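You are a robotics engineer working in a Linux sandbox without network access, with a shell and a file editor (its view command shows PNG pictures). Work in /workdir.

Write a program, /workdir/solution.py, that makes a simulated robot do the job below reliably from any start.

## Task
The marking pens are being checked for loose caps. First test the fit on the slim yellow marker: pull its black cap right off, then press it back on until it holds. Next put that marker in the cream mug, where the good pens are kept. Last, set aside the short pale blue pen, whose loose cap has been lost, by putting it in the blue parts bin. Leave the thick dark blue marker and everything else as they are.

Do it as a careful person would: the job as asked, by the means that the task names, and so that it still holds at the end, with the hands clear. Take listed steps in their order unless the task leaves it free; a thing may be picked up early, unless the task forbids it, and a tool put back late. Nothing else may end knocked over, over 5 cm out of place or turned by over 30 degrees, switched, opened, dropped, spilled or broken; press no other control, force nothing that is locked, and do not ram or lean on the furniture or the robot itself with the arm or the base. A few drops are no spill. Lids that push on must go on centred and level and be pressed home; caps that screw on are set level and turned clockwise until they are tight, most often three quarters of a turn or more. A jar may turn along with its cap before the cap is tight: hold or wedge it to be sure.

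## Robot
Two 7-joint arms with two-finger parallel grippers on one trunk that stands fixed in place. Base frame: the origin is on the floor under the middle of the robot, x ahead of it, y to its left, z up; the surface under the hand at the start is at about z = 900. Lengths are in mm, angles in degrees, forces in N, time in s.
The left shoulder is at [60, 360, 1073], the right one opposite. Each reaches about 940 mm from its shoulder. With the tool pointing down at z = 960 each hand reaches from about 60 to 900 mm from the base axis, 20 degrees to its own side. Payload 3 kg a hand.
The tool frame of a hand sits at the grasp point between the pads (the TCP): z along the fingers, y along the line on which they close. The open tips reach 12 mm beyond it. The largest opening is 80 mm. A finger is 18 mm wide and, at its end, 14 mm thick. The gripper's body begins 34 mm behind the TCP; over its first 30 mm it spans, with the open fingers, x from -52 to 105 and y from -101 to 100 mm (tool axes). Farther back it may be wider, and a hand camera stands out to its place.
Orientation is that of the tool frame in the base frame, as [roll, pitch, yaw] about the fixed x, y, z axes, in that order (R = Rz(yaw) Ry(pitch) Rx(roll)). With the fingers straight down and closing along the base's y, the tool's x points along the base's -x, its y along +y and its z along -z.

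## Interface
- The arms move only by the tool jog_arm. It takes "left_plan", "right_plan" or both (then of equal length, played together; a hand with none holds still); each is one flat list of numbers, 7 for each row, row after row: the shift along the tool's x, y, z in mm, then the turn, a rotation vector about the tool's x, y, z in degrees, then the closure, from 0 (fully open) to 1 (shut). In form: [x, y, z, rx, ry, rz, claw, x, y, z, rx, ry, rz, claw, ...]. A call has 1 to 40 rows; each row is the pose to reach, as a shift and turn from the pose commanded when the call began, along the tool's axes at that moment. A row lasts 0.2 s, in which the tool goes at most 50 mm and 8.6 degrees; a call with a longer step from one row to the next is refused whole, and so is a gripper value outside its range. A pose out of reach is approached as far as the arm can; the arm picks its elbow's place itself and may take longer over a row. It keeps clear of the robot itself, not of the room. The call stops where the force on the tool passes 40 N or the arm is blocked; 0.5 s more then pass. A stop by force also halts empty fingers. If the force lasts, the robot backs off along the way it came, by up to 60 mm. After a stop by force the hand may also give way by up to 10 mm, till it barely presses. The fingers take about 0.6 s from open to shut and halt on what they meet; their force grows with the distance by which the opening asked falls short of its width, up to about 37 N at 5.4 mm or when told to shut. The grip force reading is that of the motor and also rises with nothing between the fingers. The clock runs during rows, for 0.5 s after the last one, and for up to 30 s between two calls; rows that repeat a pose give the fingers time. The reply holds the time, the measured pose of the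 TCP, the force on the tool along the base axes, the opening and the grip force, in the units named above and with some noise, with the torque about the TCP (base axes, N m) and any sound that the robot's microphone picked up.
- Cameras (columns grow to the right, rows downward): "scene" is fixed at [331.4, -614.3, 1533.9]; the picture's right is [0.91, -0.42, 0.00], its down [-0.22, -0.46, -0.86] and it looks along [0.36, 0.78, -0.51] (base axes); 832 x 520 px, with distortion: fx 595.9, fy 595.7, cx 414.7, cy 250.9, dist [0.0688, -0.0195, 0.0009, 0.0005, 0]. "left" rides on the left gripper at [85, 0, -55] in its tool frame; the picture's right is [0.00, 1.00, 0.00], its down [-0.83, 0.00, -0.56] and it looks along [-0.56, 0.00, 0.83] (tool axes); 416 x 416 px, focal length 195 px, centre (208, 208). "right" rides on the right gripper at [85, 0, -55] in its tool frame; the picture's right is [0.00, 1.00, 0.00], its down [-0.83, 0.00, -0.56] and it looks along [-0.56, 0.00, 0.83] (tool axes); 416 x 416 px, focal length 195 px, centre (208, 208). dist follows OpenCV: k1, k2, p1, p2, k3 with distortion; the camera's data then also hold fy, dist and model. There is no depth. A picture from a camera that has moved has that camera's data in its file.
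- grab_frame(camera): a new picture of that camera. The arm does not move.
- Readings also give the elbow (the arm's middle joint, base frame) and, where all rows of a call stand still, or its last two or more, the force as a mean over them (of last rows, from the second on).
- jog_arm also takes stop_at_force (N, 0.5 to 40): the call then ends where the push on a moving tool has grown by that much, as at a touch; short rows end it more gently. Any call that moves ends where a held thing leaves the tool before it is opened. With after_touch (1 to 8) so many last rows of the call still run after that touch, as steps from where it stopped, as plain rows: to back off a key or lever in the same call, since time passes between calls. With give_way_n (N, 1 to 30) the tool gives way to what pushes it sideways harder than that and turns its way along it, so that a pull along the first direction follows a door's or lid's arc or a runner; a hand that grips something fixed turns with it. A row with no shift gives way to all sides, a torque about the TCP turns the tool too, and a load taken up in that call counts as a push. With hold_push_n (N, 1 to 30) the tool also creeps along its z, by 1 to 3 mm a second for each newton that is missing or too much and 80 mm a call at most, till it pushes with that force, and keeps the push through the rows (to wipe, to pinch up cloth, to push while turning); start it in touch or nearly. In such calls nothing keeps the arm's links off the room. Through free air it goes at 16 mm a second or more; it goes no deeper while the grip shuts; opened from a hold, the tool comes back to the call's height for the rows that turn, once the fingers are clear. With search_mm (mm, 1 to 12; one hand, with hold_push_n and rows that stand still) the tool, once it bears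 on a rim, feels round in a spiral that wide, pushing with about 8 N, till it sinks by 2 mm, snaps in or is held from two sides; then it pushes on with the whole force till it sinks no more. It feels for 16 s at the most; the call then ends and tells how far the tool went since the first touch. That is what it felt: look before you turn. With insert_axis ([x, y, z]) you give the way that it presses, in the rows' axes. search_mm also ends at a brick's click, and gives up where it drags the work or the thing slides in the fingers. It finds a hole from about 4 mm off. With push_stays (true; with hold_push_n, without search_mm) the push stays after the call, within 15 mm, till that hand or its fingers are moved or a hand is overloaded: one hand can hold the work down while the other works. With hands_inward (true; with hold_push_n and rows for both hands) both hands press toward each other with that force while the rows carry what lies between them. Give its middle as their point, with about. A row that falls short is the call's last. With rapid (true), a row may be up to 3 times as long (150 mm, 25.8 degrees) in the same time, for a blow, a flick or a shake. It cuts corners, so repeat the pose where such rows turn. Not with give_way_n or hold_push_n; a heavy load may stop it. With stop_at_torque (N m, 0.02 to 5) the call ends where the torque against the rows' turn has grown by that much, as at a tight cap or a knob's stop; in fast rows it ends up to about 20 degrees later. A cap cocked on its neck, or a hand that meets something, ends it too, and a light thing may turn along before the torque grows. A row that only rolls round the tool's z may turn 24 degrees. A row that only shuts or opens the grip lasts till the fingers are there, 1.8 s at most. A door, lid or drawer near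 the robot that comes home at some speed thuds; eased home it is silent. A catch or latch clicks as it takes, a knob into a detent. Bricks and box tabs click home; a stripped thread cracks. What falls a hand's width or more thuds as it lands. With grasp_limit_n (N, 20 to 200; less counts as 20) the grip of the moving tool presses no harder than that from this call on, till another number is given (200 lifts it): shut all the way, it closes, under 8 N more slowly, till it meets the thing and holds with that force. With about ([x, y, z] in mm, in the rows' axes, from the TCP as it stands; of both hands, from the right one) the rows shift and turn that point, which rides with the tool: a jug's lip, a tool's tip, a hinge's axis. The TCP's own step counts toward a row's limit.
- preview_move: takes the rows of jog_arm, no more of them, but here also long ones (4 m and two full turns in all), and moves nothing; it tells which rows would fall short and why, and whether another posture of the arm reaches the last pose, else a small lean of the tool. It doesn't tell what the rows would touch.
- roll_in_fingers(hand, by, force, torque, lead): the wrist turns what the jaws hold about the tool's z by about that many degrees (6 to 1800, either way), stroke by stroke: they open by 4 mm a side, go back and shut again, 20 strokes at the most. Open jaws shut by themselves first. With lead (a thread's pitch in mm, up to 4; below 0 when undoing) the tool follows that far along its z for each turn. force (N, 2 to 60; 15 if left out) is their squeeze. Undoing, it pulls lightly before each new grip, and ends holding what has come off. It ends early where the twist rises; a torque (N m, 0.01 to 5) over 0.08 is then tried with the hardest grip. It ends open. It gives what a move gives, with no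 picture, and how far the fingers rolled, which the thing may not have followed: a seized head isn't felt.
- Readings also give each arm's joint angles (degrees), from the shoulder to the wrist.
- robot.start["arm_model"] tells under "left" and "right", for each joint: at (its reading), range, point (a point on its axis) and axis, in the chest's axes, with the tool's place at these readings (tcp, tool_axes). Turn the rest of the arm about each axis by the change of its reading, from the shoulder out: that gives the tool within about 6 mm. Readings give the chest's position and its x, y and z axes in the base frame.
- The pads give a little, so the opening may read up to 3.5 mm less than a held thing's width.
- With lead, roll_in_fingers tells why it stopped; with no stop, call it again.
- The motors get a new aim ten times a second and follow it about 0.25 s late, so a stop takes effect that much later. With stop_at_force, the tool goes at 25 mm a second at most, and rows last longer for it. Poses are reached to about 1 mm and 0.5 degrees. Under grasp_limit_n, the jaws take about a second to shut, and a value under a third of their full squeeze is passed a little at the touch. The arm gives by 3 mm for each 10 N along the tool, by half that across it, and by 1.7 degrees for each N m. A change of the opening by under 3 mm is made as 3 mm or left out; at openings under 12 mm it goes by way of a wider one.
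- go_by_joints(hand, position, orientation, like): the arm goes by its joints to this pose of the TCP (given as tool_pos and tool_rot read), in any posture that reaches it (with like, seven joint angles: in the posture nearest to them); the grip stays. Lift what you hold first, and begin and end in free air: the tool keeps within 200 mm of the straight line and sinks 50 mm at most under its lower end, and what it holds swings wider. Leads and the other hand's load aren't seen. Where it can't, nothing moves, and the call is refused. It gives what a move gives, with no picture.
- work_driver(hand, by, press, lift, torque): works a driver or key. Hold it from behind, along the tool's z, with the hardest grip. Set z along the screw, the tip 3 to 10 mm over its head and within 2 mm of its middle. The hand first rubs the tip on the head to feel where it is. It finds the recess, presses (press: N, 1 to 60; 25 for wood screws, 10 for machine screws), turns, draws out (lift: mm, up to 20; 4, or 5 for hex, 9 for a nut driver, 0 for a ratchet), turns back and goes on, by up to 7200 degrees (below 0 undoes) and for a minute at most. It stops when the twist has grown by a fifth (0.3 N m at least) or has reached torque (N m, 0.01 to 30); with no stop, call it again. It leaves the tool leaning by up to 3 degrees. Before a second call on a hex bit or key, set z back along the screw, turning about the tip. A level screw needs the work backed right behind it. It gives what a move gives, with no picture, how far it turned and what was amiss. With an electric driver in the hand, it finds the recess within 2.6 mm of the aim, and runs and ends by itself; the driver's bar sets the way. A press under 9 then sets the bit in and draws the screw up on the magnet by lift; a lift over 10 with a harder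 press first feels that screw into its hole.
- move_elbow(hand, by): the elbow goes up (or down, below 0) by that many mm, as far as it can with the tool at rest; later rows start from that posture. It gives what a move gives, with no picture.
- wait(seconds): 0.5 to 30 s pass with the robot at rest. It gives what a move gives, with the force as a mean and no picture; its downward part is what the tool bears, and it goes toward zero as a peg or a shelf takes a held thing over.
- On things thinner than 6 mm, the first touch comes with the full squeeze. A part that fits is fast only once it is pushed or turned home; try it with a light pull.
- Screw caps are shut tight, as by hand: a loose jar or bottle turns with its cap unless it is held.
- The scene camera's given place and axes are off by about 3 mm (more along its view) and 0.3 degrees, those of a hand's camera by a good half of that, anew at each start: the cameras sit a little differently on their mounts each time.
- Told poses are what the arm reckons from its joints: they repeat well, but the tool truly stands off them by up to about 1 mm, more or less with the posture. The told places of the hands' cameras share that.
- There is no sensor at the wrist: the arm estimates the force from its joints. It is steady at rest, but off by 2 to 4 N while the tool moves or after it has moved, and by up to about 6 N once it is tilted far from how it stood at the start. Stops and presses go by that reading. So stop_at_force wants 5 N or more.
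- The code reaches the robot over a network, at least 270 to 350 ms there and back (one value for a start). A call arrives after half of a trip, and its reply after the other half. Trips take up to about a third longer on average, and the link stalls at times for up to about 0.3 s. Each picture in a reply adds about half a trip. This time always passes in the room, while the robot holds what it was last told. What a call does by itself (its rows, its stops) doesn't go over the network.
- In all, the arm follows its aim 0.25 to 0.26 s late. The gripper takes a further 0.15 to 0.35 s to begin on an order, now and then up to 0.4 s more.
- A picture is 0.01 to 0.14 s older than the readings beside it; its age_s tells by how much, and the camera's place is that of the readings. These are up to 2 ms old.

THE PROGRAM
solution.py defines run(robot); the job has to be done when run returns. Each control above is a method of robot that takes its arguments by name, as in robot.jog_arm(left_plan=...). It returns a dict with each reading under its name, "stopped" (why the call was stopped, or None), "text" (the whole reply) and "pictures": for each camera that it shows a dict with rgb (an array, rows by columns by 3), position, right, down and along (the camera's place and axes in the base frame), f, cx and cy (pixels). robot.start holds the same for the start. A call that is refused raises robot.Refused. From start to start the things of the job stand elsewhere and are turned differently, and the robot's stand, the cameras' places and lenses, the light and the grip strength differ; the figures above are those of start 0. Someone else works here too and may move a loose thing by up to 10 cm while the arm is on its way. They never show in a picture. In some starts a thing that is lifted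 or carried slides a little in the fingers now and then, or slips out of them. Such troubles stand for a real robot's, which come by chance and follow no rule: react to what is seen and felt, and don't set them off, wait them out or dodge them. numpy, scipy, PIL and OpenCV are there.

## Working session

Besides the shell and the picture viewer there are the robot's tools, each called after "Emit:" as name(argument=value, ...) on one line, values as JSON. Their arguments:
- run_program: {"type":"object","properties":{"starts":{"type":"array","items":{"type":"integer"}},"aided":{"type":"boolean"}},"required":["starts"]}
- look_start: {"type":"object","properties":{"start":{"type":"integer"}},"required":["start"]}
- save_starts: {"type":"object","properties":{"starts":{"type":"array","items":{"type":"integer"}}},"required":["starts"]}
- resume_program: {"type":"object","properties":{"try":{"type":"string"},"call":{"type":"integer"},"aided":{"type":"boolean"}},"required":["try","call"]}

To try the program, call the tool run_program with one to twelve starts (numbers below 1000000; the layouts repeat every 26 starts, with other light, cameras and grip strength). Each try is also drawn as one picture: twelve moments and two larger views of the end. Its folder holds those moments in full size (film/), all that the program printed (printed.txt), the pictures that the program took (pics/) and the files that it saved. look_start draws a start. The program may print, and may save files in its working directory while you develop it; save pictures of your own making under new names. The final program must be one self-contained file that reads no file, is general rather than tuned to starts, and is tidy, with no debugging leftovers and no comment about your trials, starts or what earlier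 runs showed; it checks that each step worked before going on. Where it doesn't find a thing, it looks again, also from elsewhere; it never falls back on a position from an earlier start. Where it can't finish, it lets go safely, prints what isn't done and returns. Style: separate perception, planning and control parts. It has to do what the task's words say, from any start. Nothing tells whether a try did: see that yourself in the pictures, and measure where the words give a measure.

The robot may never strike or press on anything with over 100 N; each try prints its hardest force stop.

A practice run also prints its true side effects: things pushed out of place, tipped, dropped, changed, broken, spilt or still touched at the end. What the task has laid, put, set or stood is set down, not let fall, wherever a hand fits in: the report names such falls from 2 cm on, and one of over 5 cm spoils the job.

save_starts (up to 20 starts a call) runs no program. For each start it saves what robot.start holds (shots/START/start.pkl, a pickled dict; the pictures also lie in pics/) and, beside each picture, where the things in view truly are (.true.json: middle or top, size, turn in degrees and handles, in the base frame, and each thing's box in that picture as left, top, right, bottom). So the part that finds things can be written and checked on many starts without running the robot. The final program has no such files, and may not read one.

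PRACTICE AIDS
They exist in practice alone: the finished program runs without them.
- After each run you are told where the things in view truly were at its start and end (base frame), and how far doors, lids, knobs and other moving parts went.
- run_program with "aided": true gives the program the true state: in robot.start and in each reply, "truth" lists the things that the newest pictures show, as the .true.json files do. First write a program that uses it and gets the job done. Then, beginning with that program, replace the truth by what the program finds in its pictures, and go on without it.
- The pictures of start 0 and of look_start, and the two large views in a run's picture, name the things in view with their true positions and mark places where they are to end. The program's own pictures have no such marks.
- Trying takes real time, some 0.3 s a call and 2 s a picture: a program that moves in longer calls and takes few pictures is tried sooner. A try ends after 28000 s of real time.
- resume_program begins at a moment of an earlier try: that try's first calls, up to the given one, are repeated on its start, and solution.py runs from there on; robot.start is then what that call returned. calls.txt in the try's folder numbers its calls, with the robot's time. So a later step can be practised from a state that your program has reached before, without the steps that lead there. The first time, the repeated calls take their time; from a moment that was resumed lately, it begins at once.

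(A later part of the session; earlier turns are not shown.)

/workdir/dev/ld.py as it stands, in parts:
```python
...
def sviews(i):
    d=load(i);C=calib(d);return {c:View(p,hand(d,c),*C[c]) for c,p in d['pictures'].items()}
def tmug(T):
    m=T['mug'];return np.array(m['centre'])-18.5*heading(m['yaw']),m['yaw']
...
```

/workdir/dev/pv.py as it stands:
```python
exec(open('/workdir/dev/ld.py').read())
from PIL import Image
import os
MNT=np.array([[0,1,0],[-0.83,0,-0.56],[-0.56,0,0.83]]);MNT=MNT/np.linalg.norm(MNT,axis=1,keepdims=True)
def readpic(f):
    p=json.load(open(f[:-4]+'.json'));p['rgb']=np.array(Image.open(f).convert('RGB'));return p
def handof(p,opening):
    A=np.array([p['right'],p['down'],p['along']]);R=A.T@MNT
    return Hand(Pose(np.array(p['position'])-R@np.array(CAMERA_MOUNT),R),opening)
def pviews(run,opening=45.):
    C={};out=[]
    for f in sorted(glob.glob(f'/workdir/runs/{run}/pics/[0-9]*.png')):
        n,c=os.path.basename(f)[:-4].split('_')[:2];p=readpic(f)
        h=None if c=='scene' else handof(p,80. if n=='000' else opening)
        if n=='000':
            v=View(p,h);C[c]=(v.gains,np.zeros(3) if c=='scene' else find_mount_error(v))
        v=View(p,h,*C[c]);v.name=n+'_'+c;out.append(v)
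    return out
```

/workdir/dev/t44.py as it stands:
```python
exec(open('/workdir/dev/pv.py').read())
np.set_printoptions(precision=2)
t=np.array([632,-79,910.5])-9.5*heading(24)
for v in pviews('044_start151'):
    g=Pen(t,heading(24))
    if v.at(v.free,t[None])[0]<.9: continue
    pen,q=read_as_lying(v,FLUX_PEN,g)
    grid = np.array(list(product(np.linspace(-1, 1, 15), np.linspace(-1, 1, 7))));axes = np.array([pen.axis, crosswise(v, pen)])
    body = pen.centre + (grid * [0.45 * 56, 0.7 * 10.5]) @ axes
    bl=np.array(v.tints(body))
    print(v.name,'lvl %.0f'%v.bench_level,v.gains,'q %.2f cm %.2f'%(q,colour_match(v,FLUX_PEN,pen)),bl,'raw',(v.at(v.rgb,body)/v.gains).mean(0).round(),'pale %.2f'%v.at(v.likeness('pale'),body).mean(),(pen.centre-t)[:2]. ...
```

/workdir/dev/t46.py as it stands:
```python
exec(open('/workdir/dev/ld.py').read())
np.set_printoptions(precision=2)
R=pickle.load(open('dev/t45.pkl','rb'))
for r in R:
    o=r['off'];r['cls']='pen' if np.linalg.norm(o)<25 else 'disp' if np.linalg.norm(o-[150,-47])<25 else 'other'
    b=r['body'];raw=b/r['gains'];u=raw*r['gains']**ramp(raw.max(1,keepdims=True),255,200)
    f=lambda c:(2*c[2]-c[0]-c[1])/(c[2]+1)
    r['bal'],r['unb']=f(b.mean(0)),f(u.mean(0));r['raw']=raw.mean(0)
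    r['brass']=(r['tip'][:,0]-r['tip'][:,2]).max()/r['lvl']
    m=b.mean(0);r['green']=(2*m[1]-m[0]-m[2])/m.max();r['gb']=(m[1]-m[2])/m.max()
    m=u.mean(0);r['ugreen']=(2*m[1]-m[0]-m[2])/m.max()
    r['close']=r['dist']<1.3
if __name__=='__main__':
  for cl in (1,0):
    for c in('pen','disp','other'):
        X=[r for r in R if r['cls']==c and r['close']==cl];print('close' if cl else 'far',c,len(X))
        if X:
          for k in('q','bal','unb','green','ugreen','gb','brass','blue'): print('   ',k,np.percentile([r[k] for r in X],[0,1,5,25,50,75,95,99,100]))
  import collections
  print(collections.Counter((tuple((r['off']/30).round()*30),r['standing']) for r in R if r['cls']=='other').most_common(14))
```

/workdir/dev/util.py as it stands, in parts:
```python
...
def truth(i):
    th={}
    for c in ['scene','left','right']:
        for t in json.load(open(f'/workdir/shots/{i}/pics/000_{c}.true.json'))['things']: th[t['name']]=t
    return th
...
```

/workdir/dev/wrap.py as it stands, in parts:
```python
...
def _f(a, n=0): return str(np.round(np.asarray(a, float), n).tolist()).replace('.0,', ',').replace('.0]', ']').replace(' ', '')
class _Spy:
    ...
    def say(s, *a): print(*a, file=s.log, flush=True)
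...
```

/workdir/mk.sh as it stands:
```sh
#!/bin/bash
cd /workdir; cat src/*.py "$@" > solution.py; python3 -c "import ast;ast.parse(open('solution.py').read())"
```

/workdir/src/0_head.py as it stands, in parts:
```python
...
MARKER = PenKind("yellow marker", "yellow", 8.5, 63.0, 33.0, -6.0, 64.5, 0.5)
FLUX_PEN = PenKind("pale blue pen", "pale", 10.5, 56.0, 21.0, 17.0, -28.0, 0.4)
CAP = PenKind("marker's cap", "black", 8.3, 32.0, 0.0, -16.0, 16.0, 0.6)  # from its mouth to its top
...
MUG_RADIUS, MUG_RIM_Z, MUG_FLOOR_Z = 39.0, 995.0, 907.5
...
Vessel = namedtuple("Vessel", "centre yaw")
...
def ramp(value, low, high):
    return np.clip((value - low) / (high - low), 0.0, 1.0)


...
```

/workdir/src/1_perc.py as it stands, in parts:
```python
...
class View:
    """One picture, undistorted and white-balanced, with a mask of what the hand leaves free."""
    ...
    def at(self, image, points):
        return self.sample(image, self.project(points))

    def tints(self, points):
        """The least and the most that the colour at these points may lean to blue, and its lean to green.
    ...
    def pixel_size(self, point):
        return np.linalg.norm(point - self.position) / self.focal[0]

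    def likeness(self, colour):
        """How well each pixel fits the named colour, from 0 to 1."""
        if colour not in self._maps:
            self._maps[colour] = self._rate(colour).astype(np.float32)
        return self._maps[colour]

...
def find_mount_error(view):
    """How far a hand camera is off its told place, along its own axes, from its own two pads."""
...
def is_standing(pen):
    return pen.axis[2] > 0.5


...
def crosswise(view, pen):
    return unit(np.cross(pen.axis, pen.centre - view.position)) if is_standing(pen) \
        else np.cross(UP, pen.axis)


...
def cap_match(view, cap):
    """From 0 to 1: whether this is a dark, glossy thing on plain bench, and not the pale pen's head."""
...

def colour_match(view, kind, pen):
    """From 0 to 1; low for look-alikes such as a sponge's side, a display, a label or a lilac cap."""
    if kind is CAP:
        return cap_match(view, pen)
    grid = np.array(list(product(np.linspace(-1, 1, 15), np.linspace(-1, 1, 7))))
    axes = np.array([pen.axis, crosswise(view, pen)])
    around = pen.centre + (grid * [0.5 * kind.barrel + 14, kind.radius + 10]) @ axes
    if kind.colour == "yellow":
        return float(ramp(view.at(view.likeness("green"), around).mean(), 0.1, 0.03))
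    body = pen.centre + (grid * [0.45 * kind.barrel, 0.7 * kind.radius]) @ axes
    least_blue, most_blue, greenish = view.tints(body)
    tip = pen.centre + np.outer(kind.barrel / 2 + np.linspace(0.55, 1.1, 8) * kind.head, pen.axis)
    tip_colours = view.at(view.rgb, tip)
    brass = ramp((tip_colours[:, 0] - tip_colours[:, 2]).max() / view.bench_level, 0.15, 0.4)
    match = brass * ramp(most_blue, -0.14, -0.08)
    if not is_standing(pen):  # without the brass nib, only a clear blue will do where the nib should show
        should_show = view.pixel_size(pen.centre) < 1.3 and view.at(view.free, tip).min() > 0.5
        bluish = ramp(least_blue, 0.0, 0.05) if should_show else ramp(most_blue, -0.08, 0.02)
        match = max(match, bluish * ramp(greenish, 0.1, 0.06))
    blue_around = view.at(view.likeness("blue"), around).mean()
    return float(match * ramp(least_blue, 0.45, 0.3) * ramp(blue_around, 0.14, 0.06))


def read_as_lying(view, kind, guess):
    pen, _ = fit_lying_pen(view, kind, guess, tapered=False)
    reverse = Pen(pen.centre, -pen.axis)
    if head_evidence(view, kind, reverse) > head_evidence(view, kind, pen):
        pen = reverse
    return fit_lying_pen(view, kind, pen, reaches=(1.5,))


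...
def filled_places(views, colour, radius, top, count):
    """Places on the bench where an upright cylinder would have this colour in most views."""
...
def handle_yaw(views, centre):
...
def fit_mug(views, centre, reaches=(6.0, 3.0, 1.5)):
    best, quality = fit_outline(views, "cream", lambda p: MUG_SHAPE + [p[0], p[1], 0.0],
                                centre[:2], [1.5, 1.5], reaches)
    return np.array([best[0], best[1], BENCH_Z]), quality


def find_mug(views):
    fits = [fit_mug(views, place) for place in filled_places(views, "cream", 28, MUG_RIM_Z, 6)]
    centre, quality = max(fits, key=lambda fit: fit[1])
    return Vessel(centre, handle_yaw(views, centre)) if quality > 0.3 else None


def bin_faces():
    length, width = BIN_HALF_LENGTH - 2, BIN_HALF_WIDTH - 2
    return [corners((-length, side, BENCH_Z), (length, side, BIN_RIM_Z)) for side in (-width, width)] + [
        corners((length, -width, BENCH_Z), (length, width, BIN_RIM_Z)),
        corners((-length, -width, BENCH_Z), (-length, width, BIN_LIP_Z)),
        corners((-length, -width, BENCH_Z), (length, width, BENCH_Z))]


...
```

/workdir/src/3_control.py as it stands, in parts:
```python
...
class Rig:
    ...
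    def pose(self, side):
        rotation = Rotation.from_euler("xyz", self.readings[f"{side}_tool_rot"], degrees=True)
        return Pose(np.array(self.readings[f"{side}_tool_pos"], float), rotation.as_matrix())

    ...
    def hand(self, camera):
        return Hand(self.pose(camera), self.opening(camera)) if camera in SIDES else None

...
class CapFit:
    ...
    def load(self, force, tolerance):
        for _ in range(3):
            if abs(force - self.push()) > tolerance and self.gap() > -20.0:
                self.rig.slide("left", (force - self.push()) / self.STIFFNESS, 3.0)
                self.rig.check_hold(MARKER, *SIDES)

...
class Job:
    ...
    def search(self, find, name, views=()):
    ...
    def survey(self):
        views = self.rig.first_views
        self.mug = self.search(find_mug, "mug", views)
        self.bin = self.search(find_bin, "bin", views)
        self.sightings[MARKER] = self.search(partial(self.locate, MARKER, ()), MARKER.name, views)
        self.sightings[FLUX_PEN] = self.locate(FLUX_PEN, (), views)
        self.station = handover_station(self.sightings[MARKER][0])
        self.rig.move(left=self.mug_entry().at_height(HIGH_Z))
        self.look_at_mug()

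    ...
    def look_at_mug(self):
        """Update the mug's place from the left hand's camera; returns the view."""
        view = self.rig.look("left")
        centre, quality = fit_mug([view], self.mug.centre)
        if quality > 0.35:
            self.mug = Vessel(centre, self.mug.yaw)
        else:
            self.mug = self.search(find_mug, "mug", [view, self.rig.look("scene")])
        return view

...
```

View /workdir/dev/z.png

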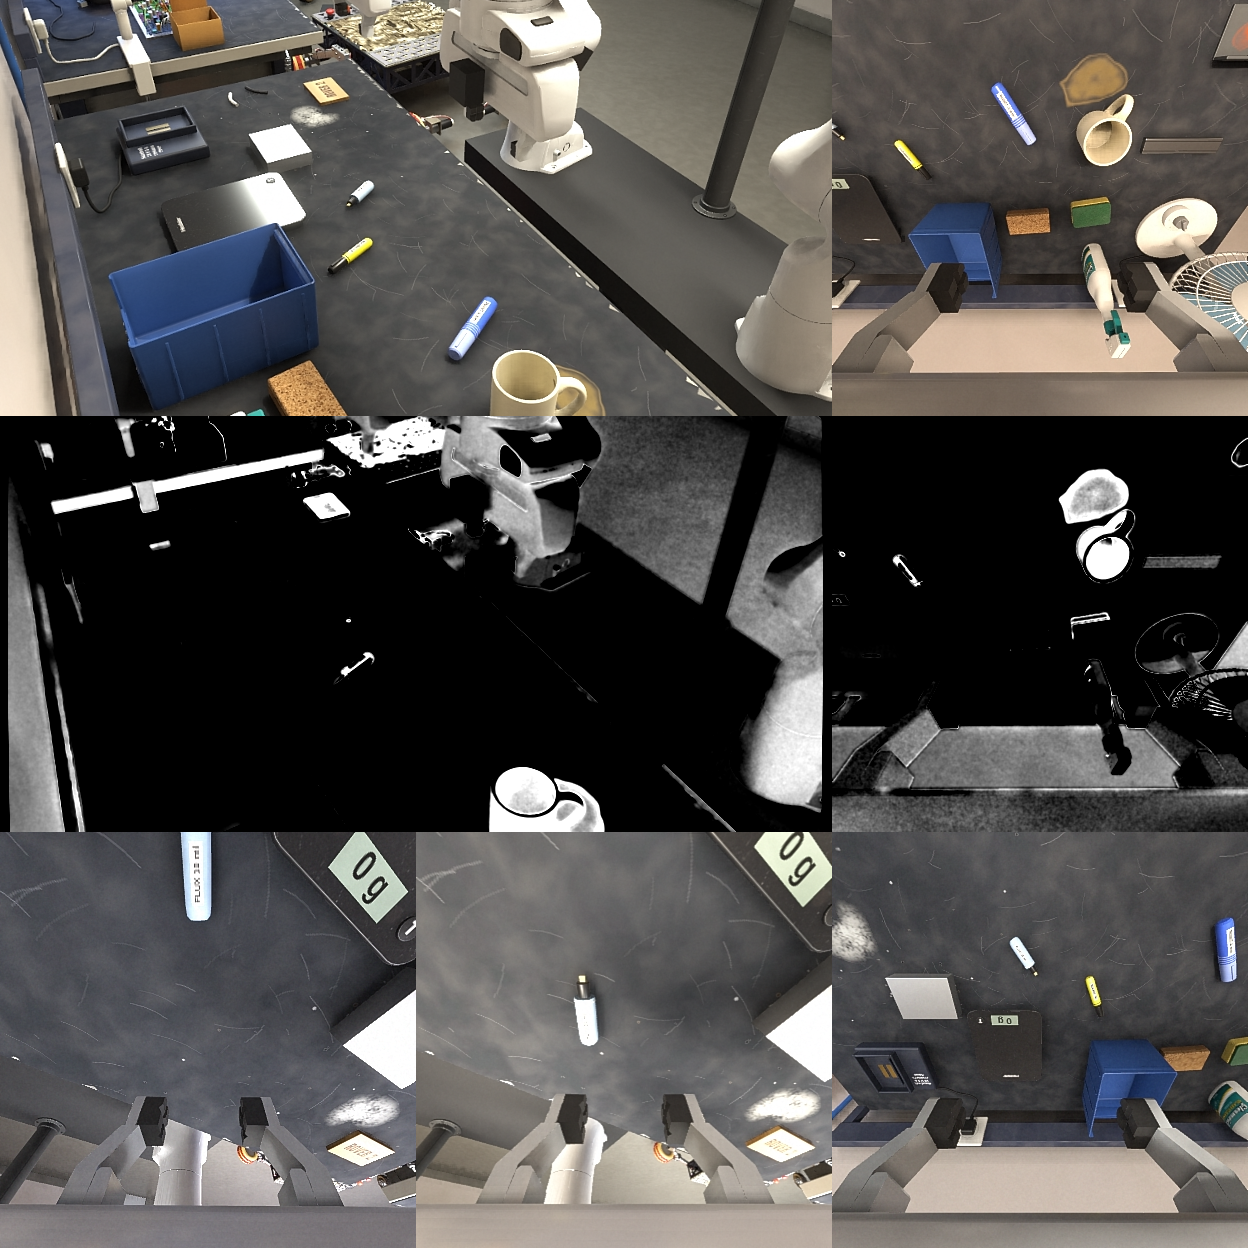

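```bash
cd /workdir && cat > dev/t50.py <<'E'
__name__='x';exec(open('/workdir/dev/t46.py').read())
for r in R:
    P=r['patch'].astype(np.float32).max(2)   # [y,x]
    xs=(60+28+np.linspace(.55,1.1,8)*21).round().astype(int)
    r['tipc']=(P[24,xs]-np.maximum(P[24-9,xs],P[24+9,xs])).max()/r['lvl']
for cl in (1,0):
    for c in('pen','disp','other'):
        X=[r for r in R if r['cls']==c and r['close']==cl]
        print(cl,c,np.percentile([r['tipc'] for r in X],[0,1,5,25,50,75,95,99,100]))
for r in sorted([r for r in R if r['close'] and r['brass']<.5 and r['tipc']>.3],key=lambda r:r['brass']): print(r['src'],r['name'],r['cls'],r['off'].round(),'st' if r['standing'] else '','d%.1f q%.2f bal%.2f unb%.2f gr%.2f br%.2f tc%.2f bl%.2f'%(r['dist'],r['q'],r['bal'],r['unb'],r['green'],r['brass'],r['tipc'],r['blue']))
import collections
print(collections.Counter((tuple(((r['off']/60).round()*60).tolist()),r['standing']) for r in R if r['cls']!='pen' and not r['close'] and r['tipc']>.5 and r['brass']<.3 and r['blue']<.14 and -.14<max(r['bal'],r['unb'])<.45))
E
python3 dev/t50.py
```

```text
1 pen [-0.06  0.96  1.13  1.49  1.84  2.06  2.4   2.72  2.89]
1 disp [-0.19 -0.16 -0.01  0.    0.02  0.06  0.14  1.    1.24]
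1 other [-0.41 -0.12 -0.03  0.03  1.3   2.04  2.68  2.89  3.09]
0 pen [-0.28 -0.01  0.11  1.23  1.63  1.98  2.52  2.89  3.18]
0 disp [-0.22 -0.05 -0.02  0.02  0.05  0.09  0.38  0.83  1.31]
0 other [-2.18 -1.12 -0.44 -0.03  0.04  0.42  1.58  2.27  3.72]
039_start123 002_left other [-45. 355.] st d1.3 q0.59 bal0.93 unb0.90 gr-0.28 br-1.07 tc0.71 bl0.49
043_start131 057_left other [-43. 356.] st d1.3 q0.60 bal0.84 unb0.84 gr-0.24 br-1.05 tc0.54 bl0.52
043_start131 048_left other [-43. 356.] st d1.3 q0.60 bal0.86 unb0.85 gr-0.25 br-1.01 tc0.52 bl0.51
014_start53 056_left other [-44. 354.] st d1.3 q0.58 bal0.84 unb0.87 gr-0.26 br-1.00 tc0.32 bl0.51
039_start123 059_left other [-45. 355.] st d1.3 q0.59 bal0.87 unb0.83 gr-0.24 br-0.95 tc0.48 bl0.49
014_start61 003_left other [-42. 354.] st d1.3 q0.53 bal0.76 unb0.75 gr-0.21 br-0.94 tc0.79 bl0.49
039_start123 049_left other [-45. 355.] st d1.3 q0.60 bal0.84 unb0.80 gr-0.23 br-0.92 tc0.38 bl0.48
16 scene other [ 35. 411.] st d1.3 q0.63 bal0.45 unb0.47 gr-0.12 br-0.77 tc1.18 bl0.02
043_start136 048_left other [-41. 355.] st d1.3 q0.56 bal0.67 unb0.72 gr-0.17 br-0.71 tc1.25 bl0.31
035_start105 054_left other [-46. 355.] st d1.3 q0.59 bal0.76 unb0.74 gr-0.22 br-0.71 tc0.37 bl0.44
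677 scene other [ 20. 404.] st d1.3 q0.53 bal0.51 unb0.54 gr-0.14 br-0.50 tc0.45 bl0.11
043_start136 003_left other [-41. 356.] st d1.3 q0.56 bal0.66 unb0.71 gr-0.17 br-0.46 tc1.11 bl0.28
043_start131 003_left other [-43. 357.] st d1.3 q0.57 bal0.92 unb0.92 gr-0.27 br-0.45 tc0.81 bl0.49
014_start54 000_scene other [-20. 374.]  d1.3 q0.47 bal0.46 unb0.41 gr-0.12 br-0.06 tc1.65 bl0.31
014_start54 096_scene other [-20. 374.]  d1.3 q0.47 bal0.45 unb0.40 gr-0.11 br-0.06 tc1.67 bl0.31
612 scene other [-22. 374.]  d1.3 q0.56 bal0.37 unb0.39 gr-0.10 br-0.06 tc2.09 bl0.20
039_start115 187_right other [60. 76.]  d0.7 q0.69 bal0.08 unb0.10 gr0.04 br-0.05 tc1.91 bl0.00
035_start112 131_right other [ 48. 136.]  d0.7 q0.71 bal0.21 unb0.19 gr0.02 br-0.04 tc2.12 bl0.00
043_start128 113_right other [113. 223.]  d0.7 q0.67 bal0.28 unb0.28 gr0.01 br-0.04 tc2.80 bl0.00
043_start131 103_right other [-85.  69.]  d0.7 q0.69 bal0.14 unb0.16 gr0.06 br-0.04 tc1.83 bl0.00
039_start122 126_right other [ 21. 141.]  d0.7 q0.76 bal0.11 unb0.10 gr0.04 br-0.03 tc2.49 bl0.00
043_start128 143_right other [ 53. 134.]  d0.7 q0.77 bal0.15 unb0.13 gr0.03 br-0.03 tc2.91 bl0.00
039_start120 150_right other [-38.  79.]  d0.7 q0.66 bal0.21 unb0.18 gr0.03 br-0.03 tc1.95 bl0.00
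039_start122 181_right other [18. 94.]  d0.7 q0.72 bal0.19 unb0.18 gr0.04 br-0.02 tc2.22 bl0.00
039_start115 156_left other [140. 101.]  d0.7 q0.69 bal0.14 unb0.14 gr0.03 br-0.01 tc2.80 bl0.00
014_start54 110_right other [100.  77.]  d0.8 q0.56 bal0.28 unb0.27 gr0.01 br0.05 tc0.30 bl0.00
685 scene disp [140. -64.] st d1.2 q0.53 bal-0.16 unb-0.18 gr0.18 br0.08 tc0.68 bl0.00
035_start106 076_right disp [140. -33.] st d1.0 q0.55 bal-0.16 unb-0.16 gr0.18 br0.09 tc1.24 bl0.00
711 scene disp [141. -59.] st d1.2 q0.54 bal-0.22 unb-0.22 gr0.20 br0.12 tc0.76 bl0.00
043_start134 059_scene disp [141. -58.] st d1.2 q0.52 bal-0.24 unb-0.24 gr0.20 br0.16 tc1.04 bl0.00
044_start149 106_right other [-60.  12.]  d1.1 q0.81 bal0.07 unb0.00 gr0.01 br0.25 tc1.51 bl0.00
014_start54 072_right other [-46. -61.]  d1.0 q0.55 bal0.17 unb0.05 gr0.01 br0.29 tc0.62 bl0.00
643 scene pen [-1. -5.]  d1.3 q0.99 bal0.17 unb0.12 gr0.06 br0.35 tc1.49 bl0.00
044_start149 113_right other [-64.   8.]  d0.7 q0.55 bal0.12 unb0.07 gr0.03 br0.40 tc0.71 bl0.00
035_start112 126_right other [ 52. 136.]  d1.1 q0.88 bal0.09 unb0.05 gr0.01 br0.42 tc1.92 bl0.00
043_start131 094_right other [-82.  70.]  d1.1 q0.88 bal0.02 unb0.06 gr0.07 br0.45 tc2.10 bl0.00
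039_start115 183_right other [64. 77.]  d1.1 q0.87 bal0.01 unb0.05 gr0.04 br0.47 tc2.15 bl0.00
044_start149 149_right other [48. 56.]  d1.0 q0.83 bal0.07 unb0.01 gr0.01 br0.47 tc1.59 bl0.00
Counter({((60.0, 420.0), np.True_): 7, ((60.0, 60.0), np.False_): 6, ((120.0, -60.0), np.False_): 3, ((480.0, 660.0), np.False_): 3, ((0.0, 60.0), np.False_): 3, ((120.0, 300.0), np.False_): 2, ((180.0, 120.0), np.False_): 2, ((60.0, 180.0), np.False_): 2, ((60.0, 120.0), np.False_): 2, ((60.0, -180.0), np.True_): 1, ((120.0, -180.0), np.False_): 1, ((60.0, 660.0), np.True_): 1, ((420.0, 600.0), np.False_): 1, ((60.0, -0.0), np.False_): 1, ((120.0, 120.0), np.False_): 1, ((-0.0, -60.0), np.False_): 1, ((-60.0, 60.0), np.False_): 1, ((360.0, 600.0), np.False_): 1, ((0.0, 120.0), np.False_): 1, ((180.0, -120.0), np.False_): 1, ((-60.0, 360.0), np.True_): 1, ((-60.0, -120.0), np.False_): 1})
```

```bash
cd /workdir && cat > dev/t51.py <<'E'
exec(open('/workdir/dev/pv.py').read())
from multiprocessing import Pool
np.set_printoptions(precision=2)
old=View._rate
def mk(size,lo,hi):
    def rate(self,colour):
        m=old(self,colour)
        if colour=='cream' and size:
            m=np.maximum(m,cv2.dilate(cv2.blur(m.astype(np.float32),(3,3)),np.ones((size,size)))*ramp((self.rgb/self.gains).max(axis=2),lo,hi))
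        return m
    return rate
VAR=[(0,0,0),(7,200,235),(13,200,235),(13,170,215),(21,200,235)]
def one(src):
    if isinstance(src,int): i=src;v=sviews(i)['left']
    else:
        i=int(src.split('start')[1]);C={}
        fs=sorted(glob.glob(f'runs/{src}/pics/*_left.png'));p=readpic(fs[0]);v0=View(p,handof(p,80.));p=readpic(fs[1]);v=View(p,handof(p,80.),v0.gains,find_mount_error(v0))
    c,y=tmug(truth(i%26));out=[]
    for var in VAR:
        View._rate=mk(*var);v._maps={}
        cc,q=fit_mug([v],c+[4,-4,0]);out.append((np.linalg.norm((cc-c)[:2]),q))
    return out
for S in ([r for r in sorted(os.listdir('runs')) if r[:3] in('014','035','039','043','044')],sorted(int(s) for s in os.listdir('shots'))):
    with Pool(2) as P: A=np.array(P.map(one,S,2))
    for k,var in enumerate(VAR): print(var,'err',np.percentile(A[:,k,0],[50,75,90,95,100]),'q',np.percentile(A[:,k,1],[0,1,2,5,25,50]))
    print([(S[j],A[j,:,1].round(2).tolist(),A[j,:,0].round().tolist()) for j in np.argsort(A[:,0,1])[:7]])
E
time python3 dev/t51.py
```

```text
(0, 0, 0) err [2.91 3.59 4.05 4.47 4.83] q [0.45 0.46 0.47 0.48 0.54 0.59]
(7, 200, 235) err [3.14 3.72 4.27 4.75 5.11] q [0.43 0.43 0.44 0.47 0.52 0.57]
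(13, 200, 235) err [3.14 3.8  4.4  4.75 5.11] q [0.43 0.43 0.44 0.47 0.52 0.57]
(13, 170, 215) err [3.23 3.8  4.15 4.6  5.46] q [0.43 0.43 0.43 0.46 0.52 0.55]
(21, 200, 235) err [3.14 3.8  4.4  4.75 5.11] q [0.43 0.43 0.44 0.47 0.52 0.57]
[('043_start129', [0.45, 0.43, 0.43, 0.43, 0.43], [4.0, 5.0, 5.0, 3.0, 5.0]), ('014_start53', [0.47, 0.47, 0.47, 0.47, 0.47], [5.0, 5.0, 5.0, 5.0, 5.0]), ('035_start104', [0.47, 0.48, 0.48, 0.48, 0.48], [3.0, 3.0, 3.0, 3.0, 3.0]), ('035_start110', [0.48, 0.51, 0.51, 0.51, 0.51], [5.0, 4.0, 4.0, 4.0, 4.0]), ('035_start107', [0.49, 0.44, 0.44, 0.43, 0.44], [2.0, 3.0, 3.0, 4.0, 3.0]), ('035_start113', [0.51, 0.54, 0.54, 0.54, 0.54], [4.0, 3.0, 3.0, 3.0, 3.0]), ('035_start109', [0.51, 0.51, 0.51, 0.51, 0.51], [3.0, 3.0, 3.0, 3.0, 3.0])]
(0, 0, 0) err [4.04 5.1  6.05 6.76 9.66] q [0.39 0.42 0.46 0.52 0.6  0.65]
(7, 200, 235) err [3.87 5.02 5.84 6.71 9.66] q [0.37 0.46 0.5  0.52 0.6  0.66]
(13, 200, 235) err [3.88 5.02 5.84 6.71 9.66] q [0.36 0.46 0.5  0.52 0.6  0.66]
(13, 170, 215) err [3.9  5.02 6.08 6.72 9.66] q [0.42 0.48 0.5  0.52 0.6  0.64]
(21, 200, 235) err [3.88 5.02 5.84 6.71 9.66] q [0.36 0.46 0.5  0.52 0.6  0.66]
[(693, [0.39, 0.46, 0.46, 0.47, 0.46], [3.0, 3.0, 3.0, 3.0, 3.0]), (537, [0.41, 0.37, 0.36, 0.42, 0.36], [6.0, 7.0, 7.0, 7.0, 7.0]), (615, [0.42, 0.55, 0.56, 0.55, 0.56], [2.0, 2.0, 2.0, 2.0, 2.0]), (17, [0.44, 0.5, 0.51, 0.52, 0.51], [2.0, 1.0, 1.0, 2.0, 1.0]), (719, [0.45, 0.45, 0.43, 0.5, 0.43], [5.0, 4.0, 5.0, 2.0, 5.0]), (527, [0.47, 0.47, 0.47, 0.48, 0.47], [6.0, 6.0, 6.0, 6.0, 6.0]), (511, [0.48, 0.61, 0.61, 0.63, 0.61], [7.0, 3.0, 3.0, 2.0, 3.0])]
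real	1m6.607s
user	2m2.317s
sys	0m4.890s
```

```bash
cd /workdir && python3 - <<'E'
p='src/1_perc.py'
s=open(p).read()
old=s[s.index('def colour_match(view, kind, pen):'):s.index('def read_as_lying(')]
new='''def pale_pen_match(view, pen, body):
    """From 0 to 1: whether this is pale blue and, where it should show, has a nib in front."""
    least_blue, most_blue, greenish = view.tints(body)
    tip = pen.centre + np.outer(FLUX_PEN.barrel / 2 + np.linspace(0.55, 1.1, 8) * FLUX_PEN.head, pen.axis)
    red, _, blue = view.at(view.rgb, tip).T
    match = ramp((red - blue).max() / view.bench_level, 0.15, 0.4) * ramp(most_blue, -0.14, -0.08)
    if not is_standing(pen):  # in glare or from afar, the nib loses its brass colour
        by_colour = ramp(most_blue, -0.08, 0.02) * ramp(greenish, 0.1, 0.06)
        if view.pixel_size(pen.centre) < 1.3 and view.at(view.free, tip).min() > 0.5:
            flanks = [view.at(view.value, tip + offset * crosswise(view, pen)) for offset in (-9.0, 9.0)]
            glint = (view.at(view.value, tip) - np.maximum(*flanks)).max() / view.bench_level
            by_colour *= max(ramp(glint, 0.4, 0.8), ramp(least_blue, 0.0, 0.05))
        match = max(match, by_colour)
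    return match * ramp(least_blue, 0.45, 0.3)


def colour_match(view, kind, pen):
    """From 0 to 1; low for look-alikes such as a sponge's side, a display, a label or a lilac cap."""
    if kind is CAP:
        return cap_match(view, pen)
    grid = np.array(list(product(np.linspace(-1, 1, 15), np.linspace(-1, 1, 7))))
    axes = np.array([pen.axis, crosswise(view, pen)])
    around = pen.centre + (grid * [0.5 * kind.barrel + 14, kind.radius + 10]) @ axes
    if kind is MARKER:
        return float(ramp(view.at(view.likeness("green"), around).mean(), 0.1, 0.03))
    body = pen.centre + (grid * [0.45 * kind.barrel, 0.7 * kind.radius]) @ axes
    blue_around = view.at(view.likeness("blue"), around).mean()
    return float(pale_pen_match(view, pen, body) * ramp(blue_around, 0.14, 0.06))


'''
s=s.replace(old,new)
old=s[s.index('def find_mug(views):'):s.index('def bin_faces():')]
new='''def find_mug(views):
    """The place that most views support, each by a fit of its own, as the cameras disagree a little."""
    centres = [fit_mug(views, place)[0] for place in filled_places(views, "cream", 28, MUG_RIM_Z, 6)]
    support = [sum(fit_mug([view], centre)[1] for view in views) for centre in centres]
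    centre = centres[int(np.argmax(support))]
    return Vessel(centre, handle_yaw(views, centre)) if max(support) > 0.42 else None


'''
s=s.replace(old,new)
open(p,'w').write(s)
p='src/3_control.py'
s=open(p).read()
s=s.replace('''        views = self.rig.first_views
        self.mug = self.search(find_mug''','''        views, self.rig.first_views = self.rig.first_views, []  # a second survey takes fresh ones
        self.mug = self.search(find_mug''')
open(p,'w').write(s)
E
cat > dev/t52.py <<'E'
exec(open('/workdir/dev/pv.py').read())
from multiprocessing import Pool
np.set_printoptions(precision=2)
def one(i):
    V=list(sviews(i).values());c,y=tmug(truth(i%26))
    centres = [fit_mug(V, place)[0] for place in filled_places(V, "cream", 28, MUG_RIM_Z, 6)]
    sup = [sum(fit_mug([view], centre)[1] for view in V) for centre in centres]
    e=[np.linalg.norm((x-c)[:2]) for x in centres]
    return i,max([s for s,d in zip(sup,e) if d<15],default=0),max([s for s,d in zip(sup,e) if d>=15],default=0),e[int(np.argmax(sup))]
with Pool(2) as P: A=np.array(P.map(one,sorted(int(s) for s in os.listdir('shots')),2))
print(np.percentile(A[:,1:],[0,1,5,50,95,99,100],axis=0));print(A[np.argsort(A[:,1]-A[:,2])[:8]])
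E
time python3 dev/t52.py; python3 dev/t44.py | grep right | sed 's/np.float64//g' | cut -c1-12,38-
```

```text
[[0.99 0.02 0.75]
 [1.08 0.12 0.82]
 [1.17 0.28 1.39]
 [1.85 0.61 3.81]
 [2.21 0.85 6.68]
 [2.35 1.04 7.87]
 [2.41 1.14 8.49]]
[[527.     1.17   0.8    5.51]
 [518.     1.25   0.78   1.5 ]
 [610.     1.34   0.84   3.29]
 [724.     1.25   0.74   2.99]
 [697.     1.2    0.69   3.8 ]
 [691.     1.3    0.79   4.19]
 [605.     1.34   0.81   4.7 ]
 [687.     1.24   0.71   3.23]]
000_right lv.93 cm 1.00 [-0.04  0.2   0.01] raw [234. 217. 205.] pale 1.00 [ 1. -1.] 34 [((0.93), [1.0, -1.0])]
065_right lv.91 cm 1.00 [-0.13  0.23  0.05] raw [251. 243. 229.] pale 1.00 [-2. -3.] 34 [((0.91), [-3.0, -3.0])]
072_right lv.92 cm 1.00 [-0.18  0.16 -0.02] raw [246. 221. 207.] pale 1.00 [ 1. -1.] 33 [((0.93), [-0.0, -1.0]), ((0.72), [148.0, -47.0])]
076_right lv.81 cm 1.00 [-0.15  0.21  0.04] raw [251. 241. 225.] pale 1.00 [-1. -2.] 33 [((0.83), [-2.0, -2.0])]
083_right lv.93 cm 1.00 [-0.14  0.21  0.04] raw [249. 239. 224.] pale 1.00 [ 1. -1.] 33 [((0.93), [1.0, -1.0])]
087_right lv.96 cm 1.00 [-0.18  0.19  0.02] raw [252. 237. 222.] pale 1.00 [ 0. -0.] 33 [((0.96), [1.0, -0.0]), ((0.82), [149.0, -49.0])]
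091_right lv.80 cm 1.00 [0.08 0.2  0.01] raw [205. 190. 180.] pale 0.94 [ 1. -2.] 34 [((0.8), [1.0, -2.0])]
095_right lv.93 cm 1.00 [-0.17  0.17 -0.  ] raw [246. 225. 210.] pale 1.00 [ 1. -1.] 33 [((0.93), [0.0, -1.0])]
099_right lv0.95 cm 0.74 [-0.13  0.24  0.07] raw [254. 252. 237.] pale 1.00 [-0. -1.] 34 [((0.69), [-0.0, -0.0])]
103_right lv.93 cm 1.00 [-0.19  0.18  0.02] raw [251. 234. 218.] pale 1.00 [4. 0.] -148 [((0.93), [3.0, -0.0])]
real	1m46.775s
user	3m19.182s
sys	0m4.281s
```

```bash
cd /workdir && cat > dev/t53.py <<'E'
exec(open('/workdir/dev/pv.py').read())
from multiprocessing import Pool
np.set_printoptions(precision=2)
def one(i):
    V=list(sviews(i).values());c,y=tmug(truth(i%26));t=np.array(truth(i%26)['flux pen']['centre']);out=[]
    for place in filled_places(V, "cream", 28, MUG_RIM_Z, 6):
        x,q=fit_mug(V,place);F=[fit_mug([v],x) for v in V]
        out.append([i,np.linalg.norm((x-c)[:2]),*(x-t)[:2],q,*[f[1] for f in F],*[np.linalg.norm(f[0]-x) for f in F]])
    return out
with Pool(2) as P: A=np.array(sum(P.map(one,sorted(int(s) for s in os.listdir('shots')),2),[]))
np.save('dev/t53.npy',A)
T=A[A[:,1]<15];F=A[A[:,1]>=15]
print('joint',np.percentile(T[:,4],[0,1,5,50]),np.percentile(F[:,4],[50,95,99,100]))
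print(F[np.argsort(-F[:,5:8].sum(1))[:14]]);print(F[np.argsort(-F[:,4])[:8]]);print(np.percentile(T[:,8:],[50,95,100],axis=0))
E
time python3 dev/t53.py
```

```text
joint [0.35 0.4  0.47 0.59] [0.12 0.31 0.39 0.45]
[[531.   135.4  -50.75 504.62   0.27   0.42   0.29   0.43   2.87   9.28  18.9 ]
 [661.   141.08 -56.38 499.56   0.3    0.4    0.28   0.41   2.87   0.8   28.56]
 [619.   136.92 -63.12 504.06   0.32   0.33   0.29   0.43   2.81   5.31  18.11]
 [726.   126.48 -66.5  516.44   0.26   0.36   0.26   0.37  14.06  12.64   0.8 ]
 [678.   249.85 -53.   500.69   0.31   0.43   0.19   0.38   1.59   4.54  24.86]
 [539.   236.61 -50.88 500.69   0.28   0.45   0.13   0.39   0.8    8.6   19.12]
 [637.   231.34 -63.12 490.69   0.26   0.35   0.19   0.41   0.    12.49  20.16]
 [639.   133.32 -63.12 504.06   0.31   0.37   0.22   0.35   0.8    5.65  26.67]
 [665.   129.33 -59.19 502.38   0.3    0.42   0.28   0.22   0.56   1.69  40.75]
 [713.   149.46 -64.81 502.5    0.23   0.35   0.16   0.38   7.5    5.65  14.95]
 [688.   122.36 -56.38 506.31   0.33   0.47   0.     0.4    2.81   0.    21.88]
 [504.   240.42 -54.12 499.     0.28   0.44   0.     0.41   2.25   0.    19.69]
 [648.   121.3  -62.56 505.75   0.28   0.35   0.1    0.39   1.12   7.81  17.36]
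 [  3.   253.88 -59.19 508.     0.39   0.4    0.     0.45   3.6    0.     3.98]]
[[ 707.    311.05  -64.25  503.38    0.45    0.      0.      0.45    0.      0.      0.  ]
 [  23.    710.43 -103.69 -401.12    0.43    0.      0.43    0.      0.      0.      0.  ]
 [ 551.    319.7   -66.38  512.38    0.43    0.      0.      0.43    0.      0.      0.  ]
 [  13.    820.08 -104.69 -373.      0.42    0.      0.42    0.      0.      0.      0.  ]
 [ 521.    651.89 -100.88 -371.88    0.42    0.      0.42    0.      0.      0.      0.  ]
 [ 623.    260.4   -56.94  506.31    0.41    0.39    0.      0.45    1.26    0.      0.56]
 [ 728.    335.1   -58.62  505.75    0.41    0.37    0.      0.46    0.      0.      2.52]
 [ 608.    264.29  -72.44  521.25    0.39    0.      0.      0.39    0.      0.      0.  ]]
[[ 3.42  3.03  3.94]
 [12.35  8.62 10.06]
 [28.29 15.15 13.12]]
real	1m51.719s
user	3m27.132s
sys	0m4.625s
```

```bash
cd /workdir && python3 - <<'E'
p='src/1_perc.py'
s=open(p).read()
s=s.replace("if max(support) > 0.42 else None","if max(support) > 0.5 else None")
open(p,'w').write(s)
p='src/3_control.py'
s=open(p).read()
s=s.replace("        if quality > 0.35:\n            self.mug = Vessel(centre, self.mug.yaw)","        if quality > 0.35 and np.linalg.norm(centre - self.mug.centre) < 16.0:\n            self.mug = Vessel(centre, self.mug.yaw)")
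open(p,'w').write(s)
E
cat > dev/t54.py <<'E'
exec(open('/workdir/dev/ld.py').read())
import os
from multiprocessing import Pool
np.set_printoptions(precision=2)
def one(i):
    d=load(i);out=[i]
    for c in('right','left'):
        p=d['pictures'][c];v=View(p,hand(d,c));g=p['rgb'][:,:,:3].astype(np.float32).mean(2)
        noise=np.std((g-cv2.blur(g,(3,3)))[385:410,60:350]);sharp=np.percentile(np.abs(cv2.Laplacian(cv2.GaussianBlur(g,(0,0),.7),cv2.CV_32F))[:330],99.5)
        out+=[v.gains[2]/v.gains[0],v.gains[1]**2/v.gains[0]/v.gains[2],v.bench_level,np.percentile(g[:300],98),noise,sharp]
    return out
with Pool(2) as P: A=np.array(P.map(one,sorted(int(s) for s in os.listdir('shots') if int(s)>=500),4))
for k,n in enumerate([c+' '+x for c in('right','left') for x in('warm','magenta','level','hi','noise','sharp')],1):
    o=np.argsort(A[:,k]);print(n,[(int(A[j,0]),round(float(A[j,k]),2)) for j in (*o[:3],*o[-3:])])
E
python3 dev/t54.py; cat dev/x11.py | head -30
```

```text
right warm [(699, 0.81), (626, 0.85), (550, 0.86), (662, 1.23), (738, 1.23), (698, 1.28)]
right magenta [(724, 0.94), (661, 0.96), (729, 0.96), (552, 1.08), (657, 1.08), (627, 1.09)]
right level [(506, 49.1), (726, 50.55), (675, 51.03), (554, 82.97), (544, 83.18), (646, 86.51)]
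right hi [(633, 159.67), (542, 166.0), (549, 170.33), (716, 255.0), (674, 255.0), (711, 255.0)]
right noise [(703, 0.46), (734, 0.46), (530, 0.46), (718, 4.0), (657, 4.5), (724, 10.54)]
right sharp [(702, 24.22), (633, 27.77), (636, 27.9), (501, 88.92), (665, 92.81), (550, 93.16)]
left warm [(683, 0.85), (550, 0.88), (737, 0.9), (531, 1.24), (545, 1.25), (537, 1.57)]
left magenta [(537, 0.67), (557, 0.94), (532, 0.94), (552, 1.09), (541, 1.1), (519, 1.11)]
left level [(609, 42.49), (631, 46.73), (613, 49.92), (544, 84.68), (717, 90.5), (718, 96.31)]
left hi [(609, 171.0), (607, 179.67), (631, 183.33), (602, 255.0), (718, 255.0), (717, 255.0)]
left noise [(674, 0.45), (703, 0.46), (679, 0.46), (626, 4.03), (649, 4.19), (653, 4.65)]
left sharp [(734, 29.47), (713, 30.77), (624, 31.4), (602, 94.22), (514, 94.44), (659, 95.93)]
def EXTRA(spy):
    # grasp the pale pen near its tail
    G = globals(); G['FLUX_PEN'] = FLUX_PEN._replace(grip=[6.0, -1.0][int(abs(spy.start['left_tool_pos'][0]) * 10) % 2])
    print('grip', FLUX_PEN.grip)
```

```bash
cd /workdir && cat > dev/x12.py <<'E'
def EXTRA(spy):
    # the right camera's close look finds nothing
    G = globals(); f = G['find_pens_close_by']
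    def g(view, kind):
        right = np.linalg.norm(view.hand.pose.position - spy.last['right_tool_pos']) < 3
        r = f(view, kind); spy.say('close', kind.name, 'right' if right else 'left', [_f(p.centre[:2], 1) for p in r])
        return [] if right else r
    G['find_pens_close_by'] = g
E
./mk.sh dev/wrap.py dev/x12.py
```

```text
(no output)
```

Emit:
run_program(starts=[151,141,149], aided=true)

```text
start 151: the program ran to its end; ended at 234 s after 101 calls; force stops 0; side effects: flux pen was let fall 2 cm into its place; picture: runs/052_start151/film.png
truly, at the start (base frame, mm): bullet marker middle [710.0, 68.0, 908.0], turned -90.0 degrees; mug middle [694.0, 440.0, 947.0], turned -116.0 degrees; flux pen middle [632.0, -79.0, 910.0], turned -67.0 degrees; parts bin middle [902.0, 100.0, 962.0], turned 2.0 degrees; paint marker middle [617.0, 299.0, 912.0], turned -91.0 degrees; paint marker cap middle [655.0, 323.0, 912.0], turned -136.0 degrees
truly, at the end (base frame, mm): bullet marker middle [703.0, 459.0, 951.0], turned 135.0 degrees; mug middle [694.0, 440.0, 947.0], turned -116.0 degrees; flux pen middle [890.0, 56.0, 914.0], turned 60.0 degrees; parts bin middle [902.0, 100.0, 962.0], turned 2.0 degrees; paint marker middle [617.0, 299.0, 912.0], turned -91.0 degrees; bullet marker cap middle [703.0, 459.0, 986.0], turned 134.0 degrees; paint marker cap middle [655.0, 323.0, 912.0], turned -136.0 degrees
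truly, parts that move: spray bottle trigger turns from 0 (shut) to 20 (open) degrees: -0 at the start, -0 to -0 on the way, -0 at the end; desk fan vanes turns from 0 (shut) to 180 (open) degrees: 0 at the start, 0 to 0 on the way, 0 at the end; desk fan speed dial turns from 0 (shut) to 120 (open) degrees: 0 at the start, 0 to 0 on the way, 0 at the end; kitchen scale tare button slides from 0 (shut) to 2 (open) mm: -0 at the start, -0 to -0 on the way, -0 at the end
The job is done.
time 233.5 pics 21

start 141: the program ran to its end; ended at 223 s after 104 calls; force stops 0; side effects: none; picture: runs/052_start141/film.png
truly, at the start (base frame, mm): bullet marker middle [610.0, -32.0, 908.0], turned -90.0 degrees; mug middle [605.0, 339.0, 947.0], turned 129.0 degrees; flux pen middle [532.0, -179.0, 910.0], turned -67.0 degrees; parts bin middle [832.0, 18.0, 962.0], turned -180.0 degrees; paint marker cap middle [555.0, 223.0, 912.0], turned -136.0 degrees; paint marker middle [517.0, 199.0, 912.0], turned -91.0 degrees; kitchen scale tare button middle [664.0, -285.0, 919.0], slid to -0.0 (shut 0.0, open 2.0); spray bottle trigger middle [883.0, 410.0, 1125.0], turned to -0.0 degrees (shut 0.0, open 20.0); aluminium block middle [610.0, -390.0, 915.0], turned -90.0 degrees; kitchen scale middle [750.0, -230.0, 909.0], turned -90.0 degrees; sponge middle [750.0, 380.0, 916.0]; desk fan vanes middle [787.0, 614.0, 1165.0], turned to 0.0 degrees (shut 0.0, open 180.0)
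truly, at the end (base frame, mm): mug middle [605.0, 339.0, 947.0], turned 129.0 degrees; flux pen middle [853.0, 100.0, 914.0], turned 102.0 degrees; parts bin middle [832.0, 18.0, 962.0], turned -180.0 degrees; bullet marker cap middle [617.0, 325.0, 986.0], turned 135.0 degrees; paint marker cap middle [555.0, 223.0, 912.0], turned -136.0 degrees; paint marker middle [517.0, 199.0, 912.0], turned -91.0 degrees; spray bottle trigger middle [883.0, 410.0, 1125.0], turned to -0.0 degrees (shut 0.0, open 20.0); guide rail middle [580.0, 550.0, 907.0], turned -90.0 degrees; sponge middle [750.0, 380.0, 916.0]; desk fan vanes middle [787.0, 614.0, 1165.0], turned to 0.0 degrees (shut 0.0, open 180.0)
truly, parts that move: kitchen scale tare button slides from 0 (shut) to 2 (open) mm: -0 at the start, -0 to -0 on the way, -0 at the end; spray bottle trigger turns from 0 (shut) to 20 (open) degrees: -0 at the start, -0 to -0 on the way, -0 at the end; desk fan vanes turns from 0 (shut) to 180 (open) degrees: 0 at the start, 0 to 0 on the way, 0 at the end; desk fan speed dial turns from 0 (shut) to 120 (open) degrees: 0 at the start, 0 to 0 on the way, 0 at the end
The job is done.
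time 222.8 pics 21

start 149: the program ran to its end; ended at 355 s after 165 calls; force stops 0; side effects: none; picture: runs/052_start149/film.png
truly, at the start (base frame, mm): bullet marker middle [660.0, -32.0, 908.0], turned -90.0 degrees; mug middle [566.0, 82.0, 947.0], turned -152.0 degrees; flux pen middle [582.0, -179.0, 910.0], turned -67.0 degrees; parts bin middle [867.0, 46.0, 962.0], turned -106.0 degrees; paint marker middle [567.0, 199.0, 912.0], turned -91.0 degrees; paint marker cap middle [605.0, 223.0, 912.0], turned -136.0 degrees; aluminium block middle [660.0, -390.0, 915.0], turned -90.0 degrees; kitchen scale tare button middle [714.0, -285.0, 919.0], slid to -0.0 (shut 0.0, open 2.0); bullet marker cap middle [692.0, -17.0, 908.0], turned -134.0 degrees; kitchen scale middle [800.0, -230.0, 909.0], turned -90.0 degrees; sanding block middle [830.0, 220.0, 915.0], turned -85.0 degrees
truly, at the end (base frame, mm): mug middle [566.0, 82.0, 947.0], turned -152.0 degrees; flux pen middle [881.0, 41.0, 914.0], turned 101.0 degrees; parts bin middle [867.0, 46.0, 962.0], turned -106.0 degrees; bullet marker cap middle [583.0, 95.0, 986.0], turned 135.0 degrees; paint marker middle [567.0, 199.0, 912.0], turned -91.0 degrees; paint marker cap middle [605.0, 223.0, 912.0], turned -136.0 degrees
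truly, parts that move: kitchen scale tare button slides from 0 (shut) to 2 (open) mm: -0 at the start, -0 to -0 on the way, -0 at the end
Setback: a move was stopped (stopped in row 8 (right hand): the held thing left the tool; the commanded pose is now the measured one).
The job is done.
time 354.6 pics 43
```

```bash
cd /workdir && grep -h -E "^close|Setback|plan_grasp" runs/052_start149/log.txt | cut -c1-120 | head -30; ./mk.sh && awk 'length>110' solution.py | wc -l; md5sum solution.py
```

```text
= plan_grasp right [645.7,-49.8,913,13.6] 71 True pen [647.3,-30.9]
close yellow marker right ['[647.8,-36.3]']
= plan_grasp right [646.4,-51.5,913,18.4] 71 True pen [646.4,-32.5]
close yellow marker left ['[649.5,-35.6]']
= plan_grasp right [648.9,-49,913,24.1] 59 True pen [649.5,-35.6]
= plan_grasp right [587.8,-173.9,913,214.2] 39 True pen [573.7,-183.4]
close pale blue pen right ['[570.3,-185.4]']
= plan_grasp right [588,-174.2,913,214.4] 39 True pen [573.9,-183.8]
close pale blue pen left ['[573.5,-182.9]']
= plan_grasp right [587.7,-173.5,913,213.5] 39 True pen [573.5,-182.9]
= plan_grasp right [587.7,-173.5,913,213.5] 39 True pen [573.5,-182.9]
close pale blue pen right ['[544.6,-130.3]']
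= plan_grasp right [546.6,-106,913,226.2] 69 True pen [547.1,-129.2]
close pale blue pen right ['[543.1,-134.4]']
= plan_grasp right [551.4,-110.8,913,225.6] 57 True pen [547.3,-129.8]
close pale blue pen left ['[549.8,-124.1]']
= plan_grasp right [558.3,-109.3,913,225.2] 45 True pen [549.8,-124.1]
= plan_grasp right [468.5,-83.4,913,2.4] 39 True pen [485.5,-82.7]
close pale blue pen right ['[484.3,-83.3]']
= plan_grasp right [468.6,-83.5,913,3.2] 39 True pen [485.6,-82.6]
close pale blue pen left ['[484.5,-81.9]']
= plan_grasp right [467.5,-82.7,913,2.5] 39 True pen [484.5,-81.9]
0
971895f1e99b963a9e5c0191c244571a  solution.py
```

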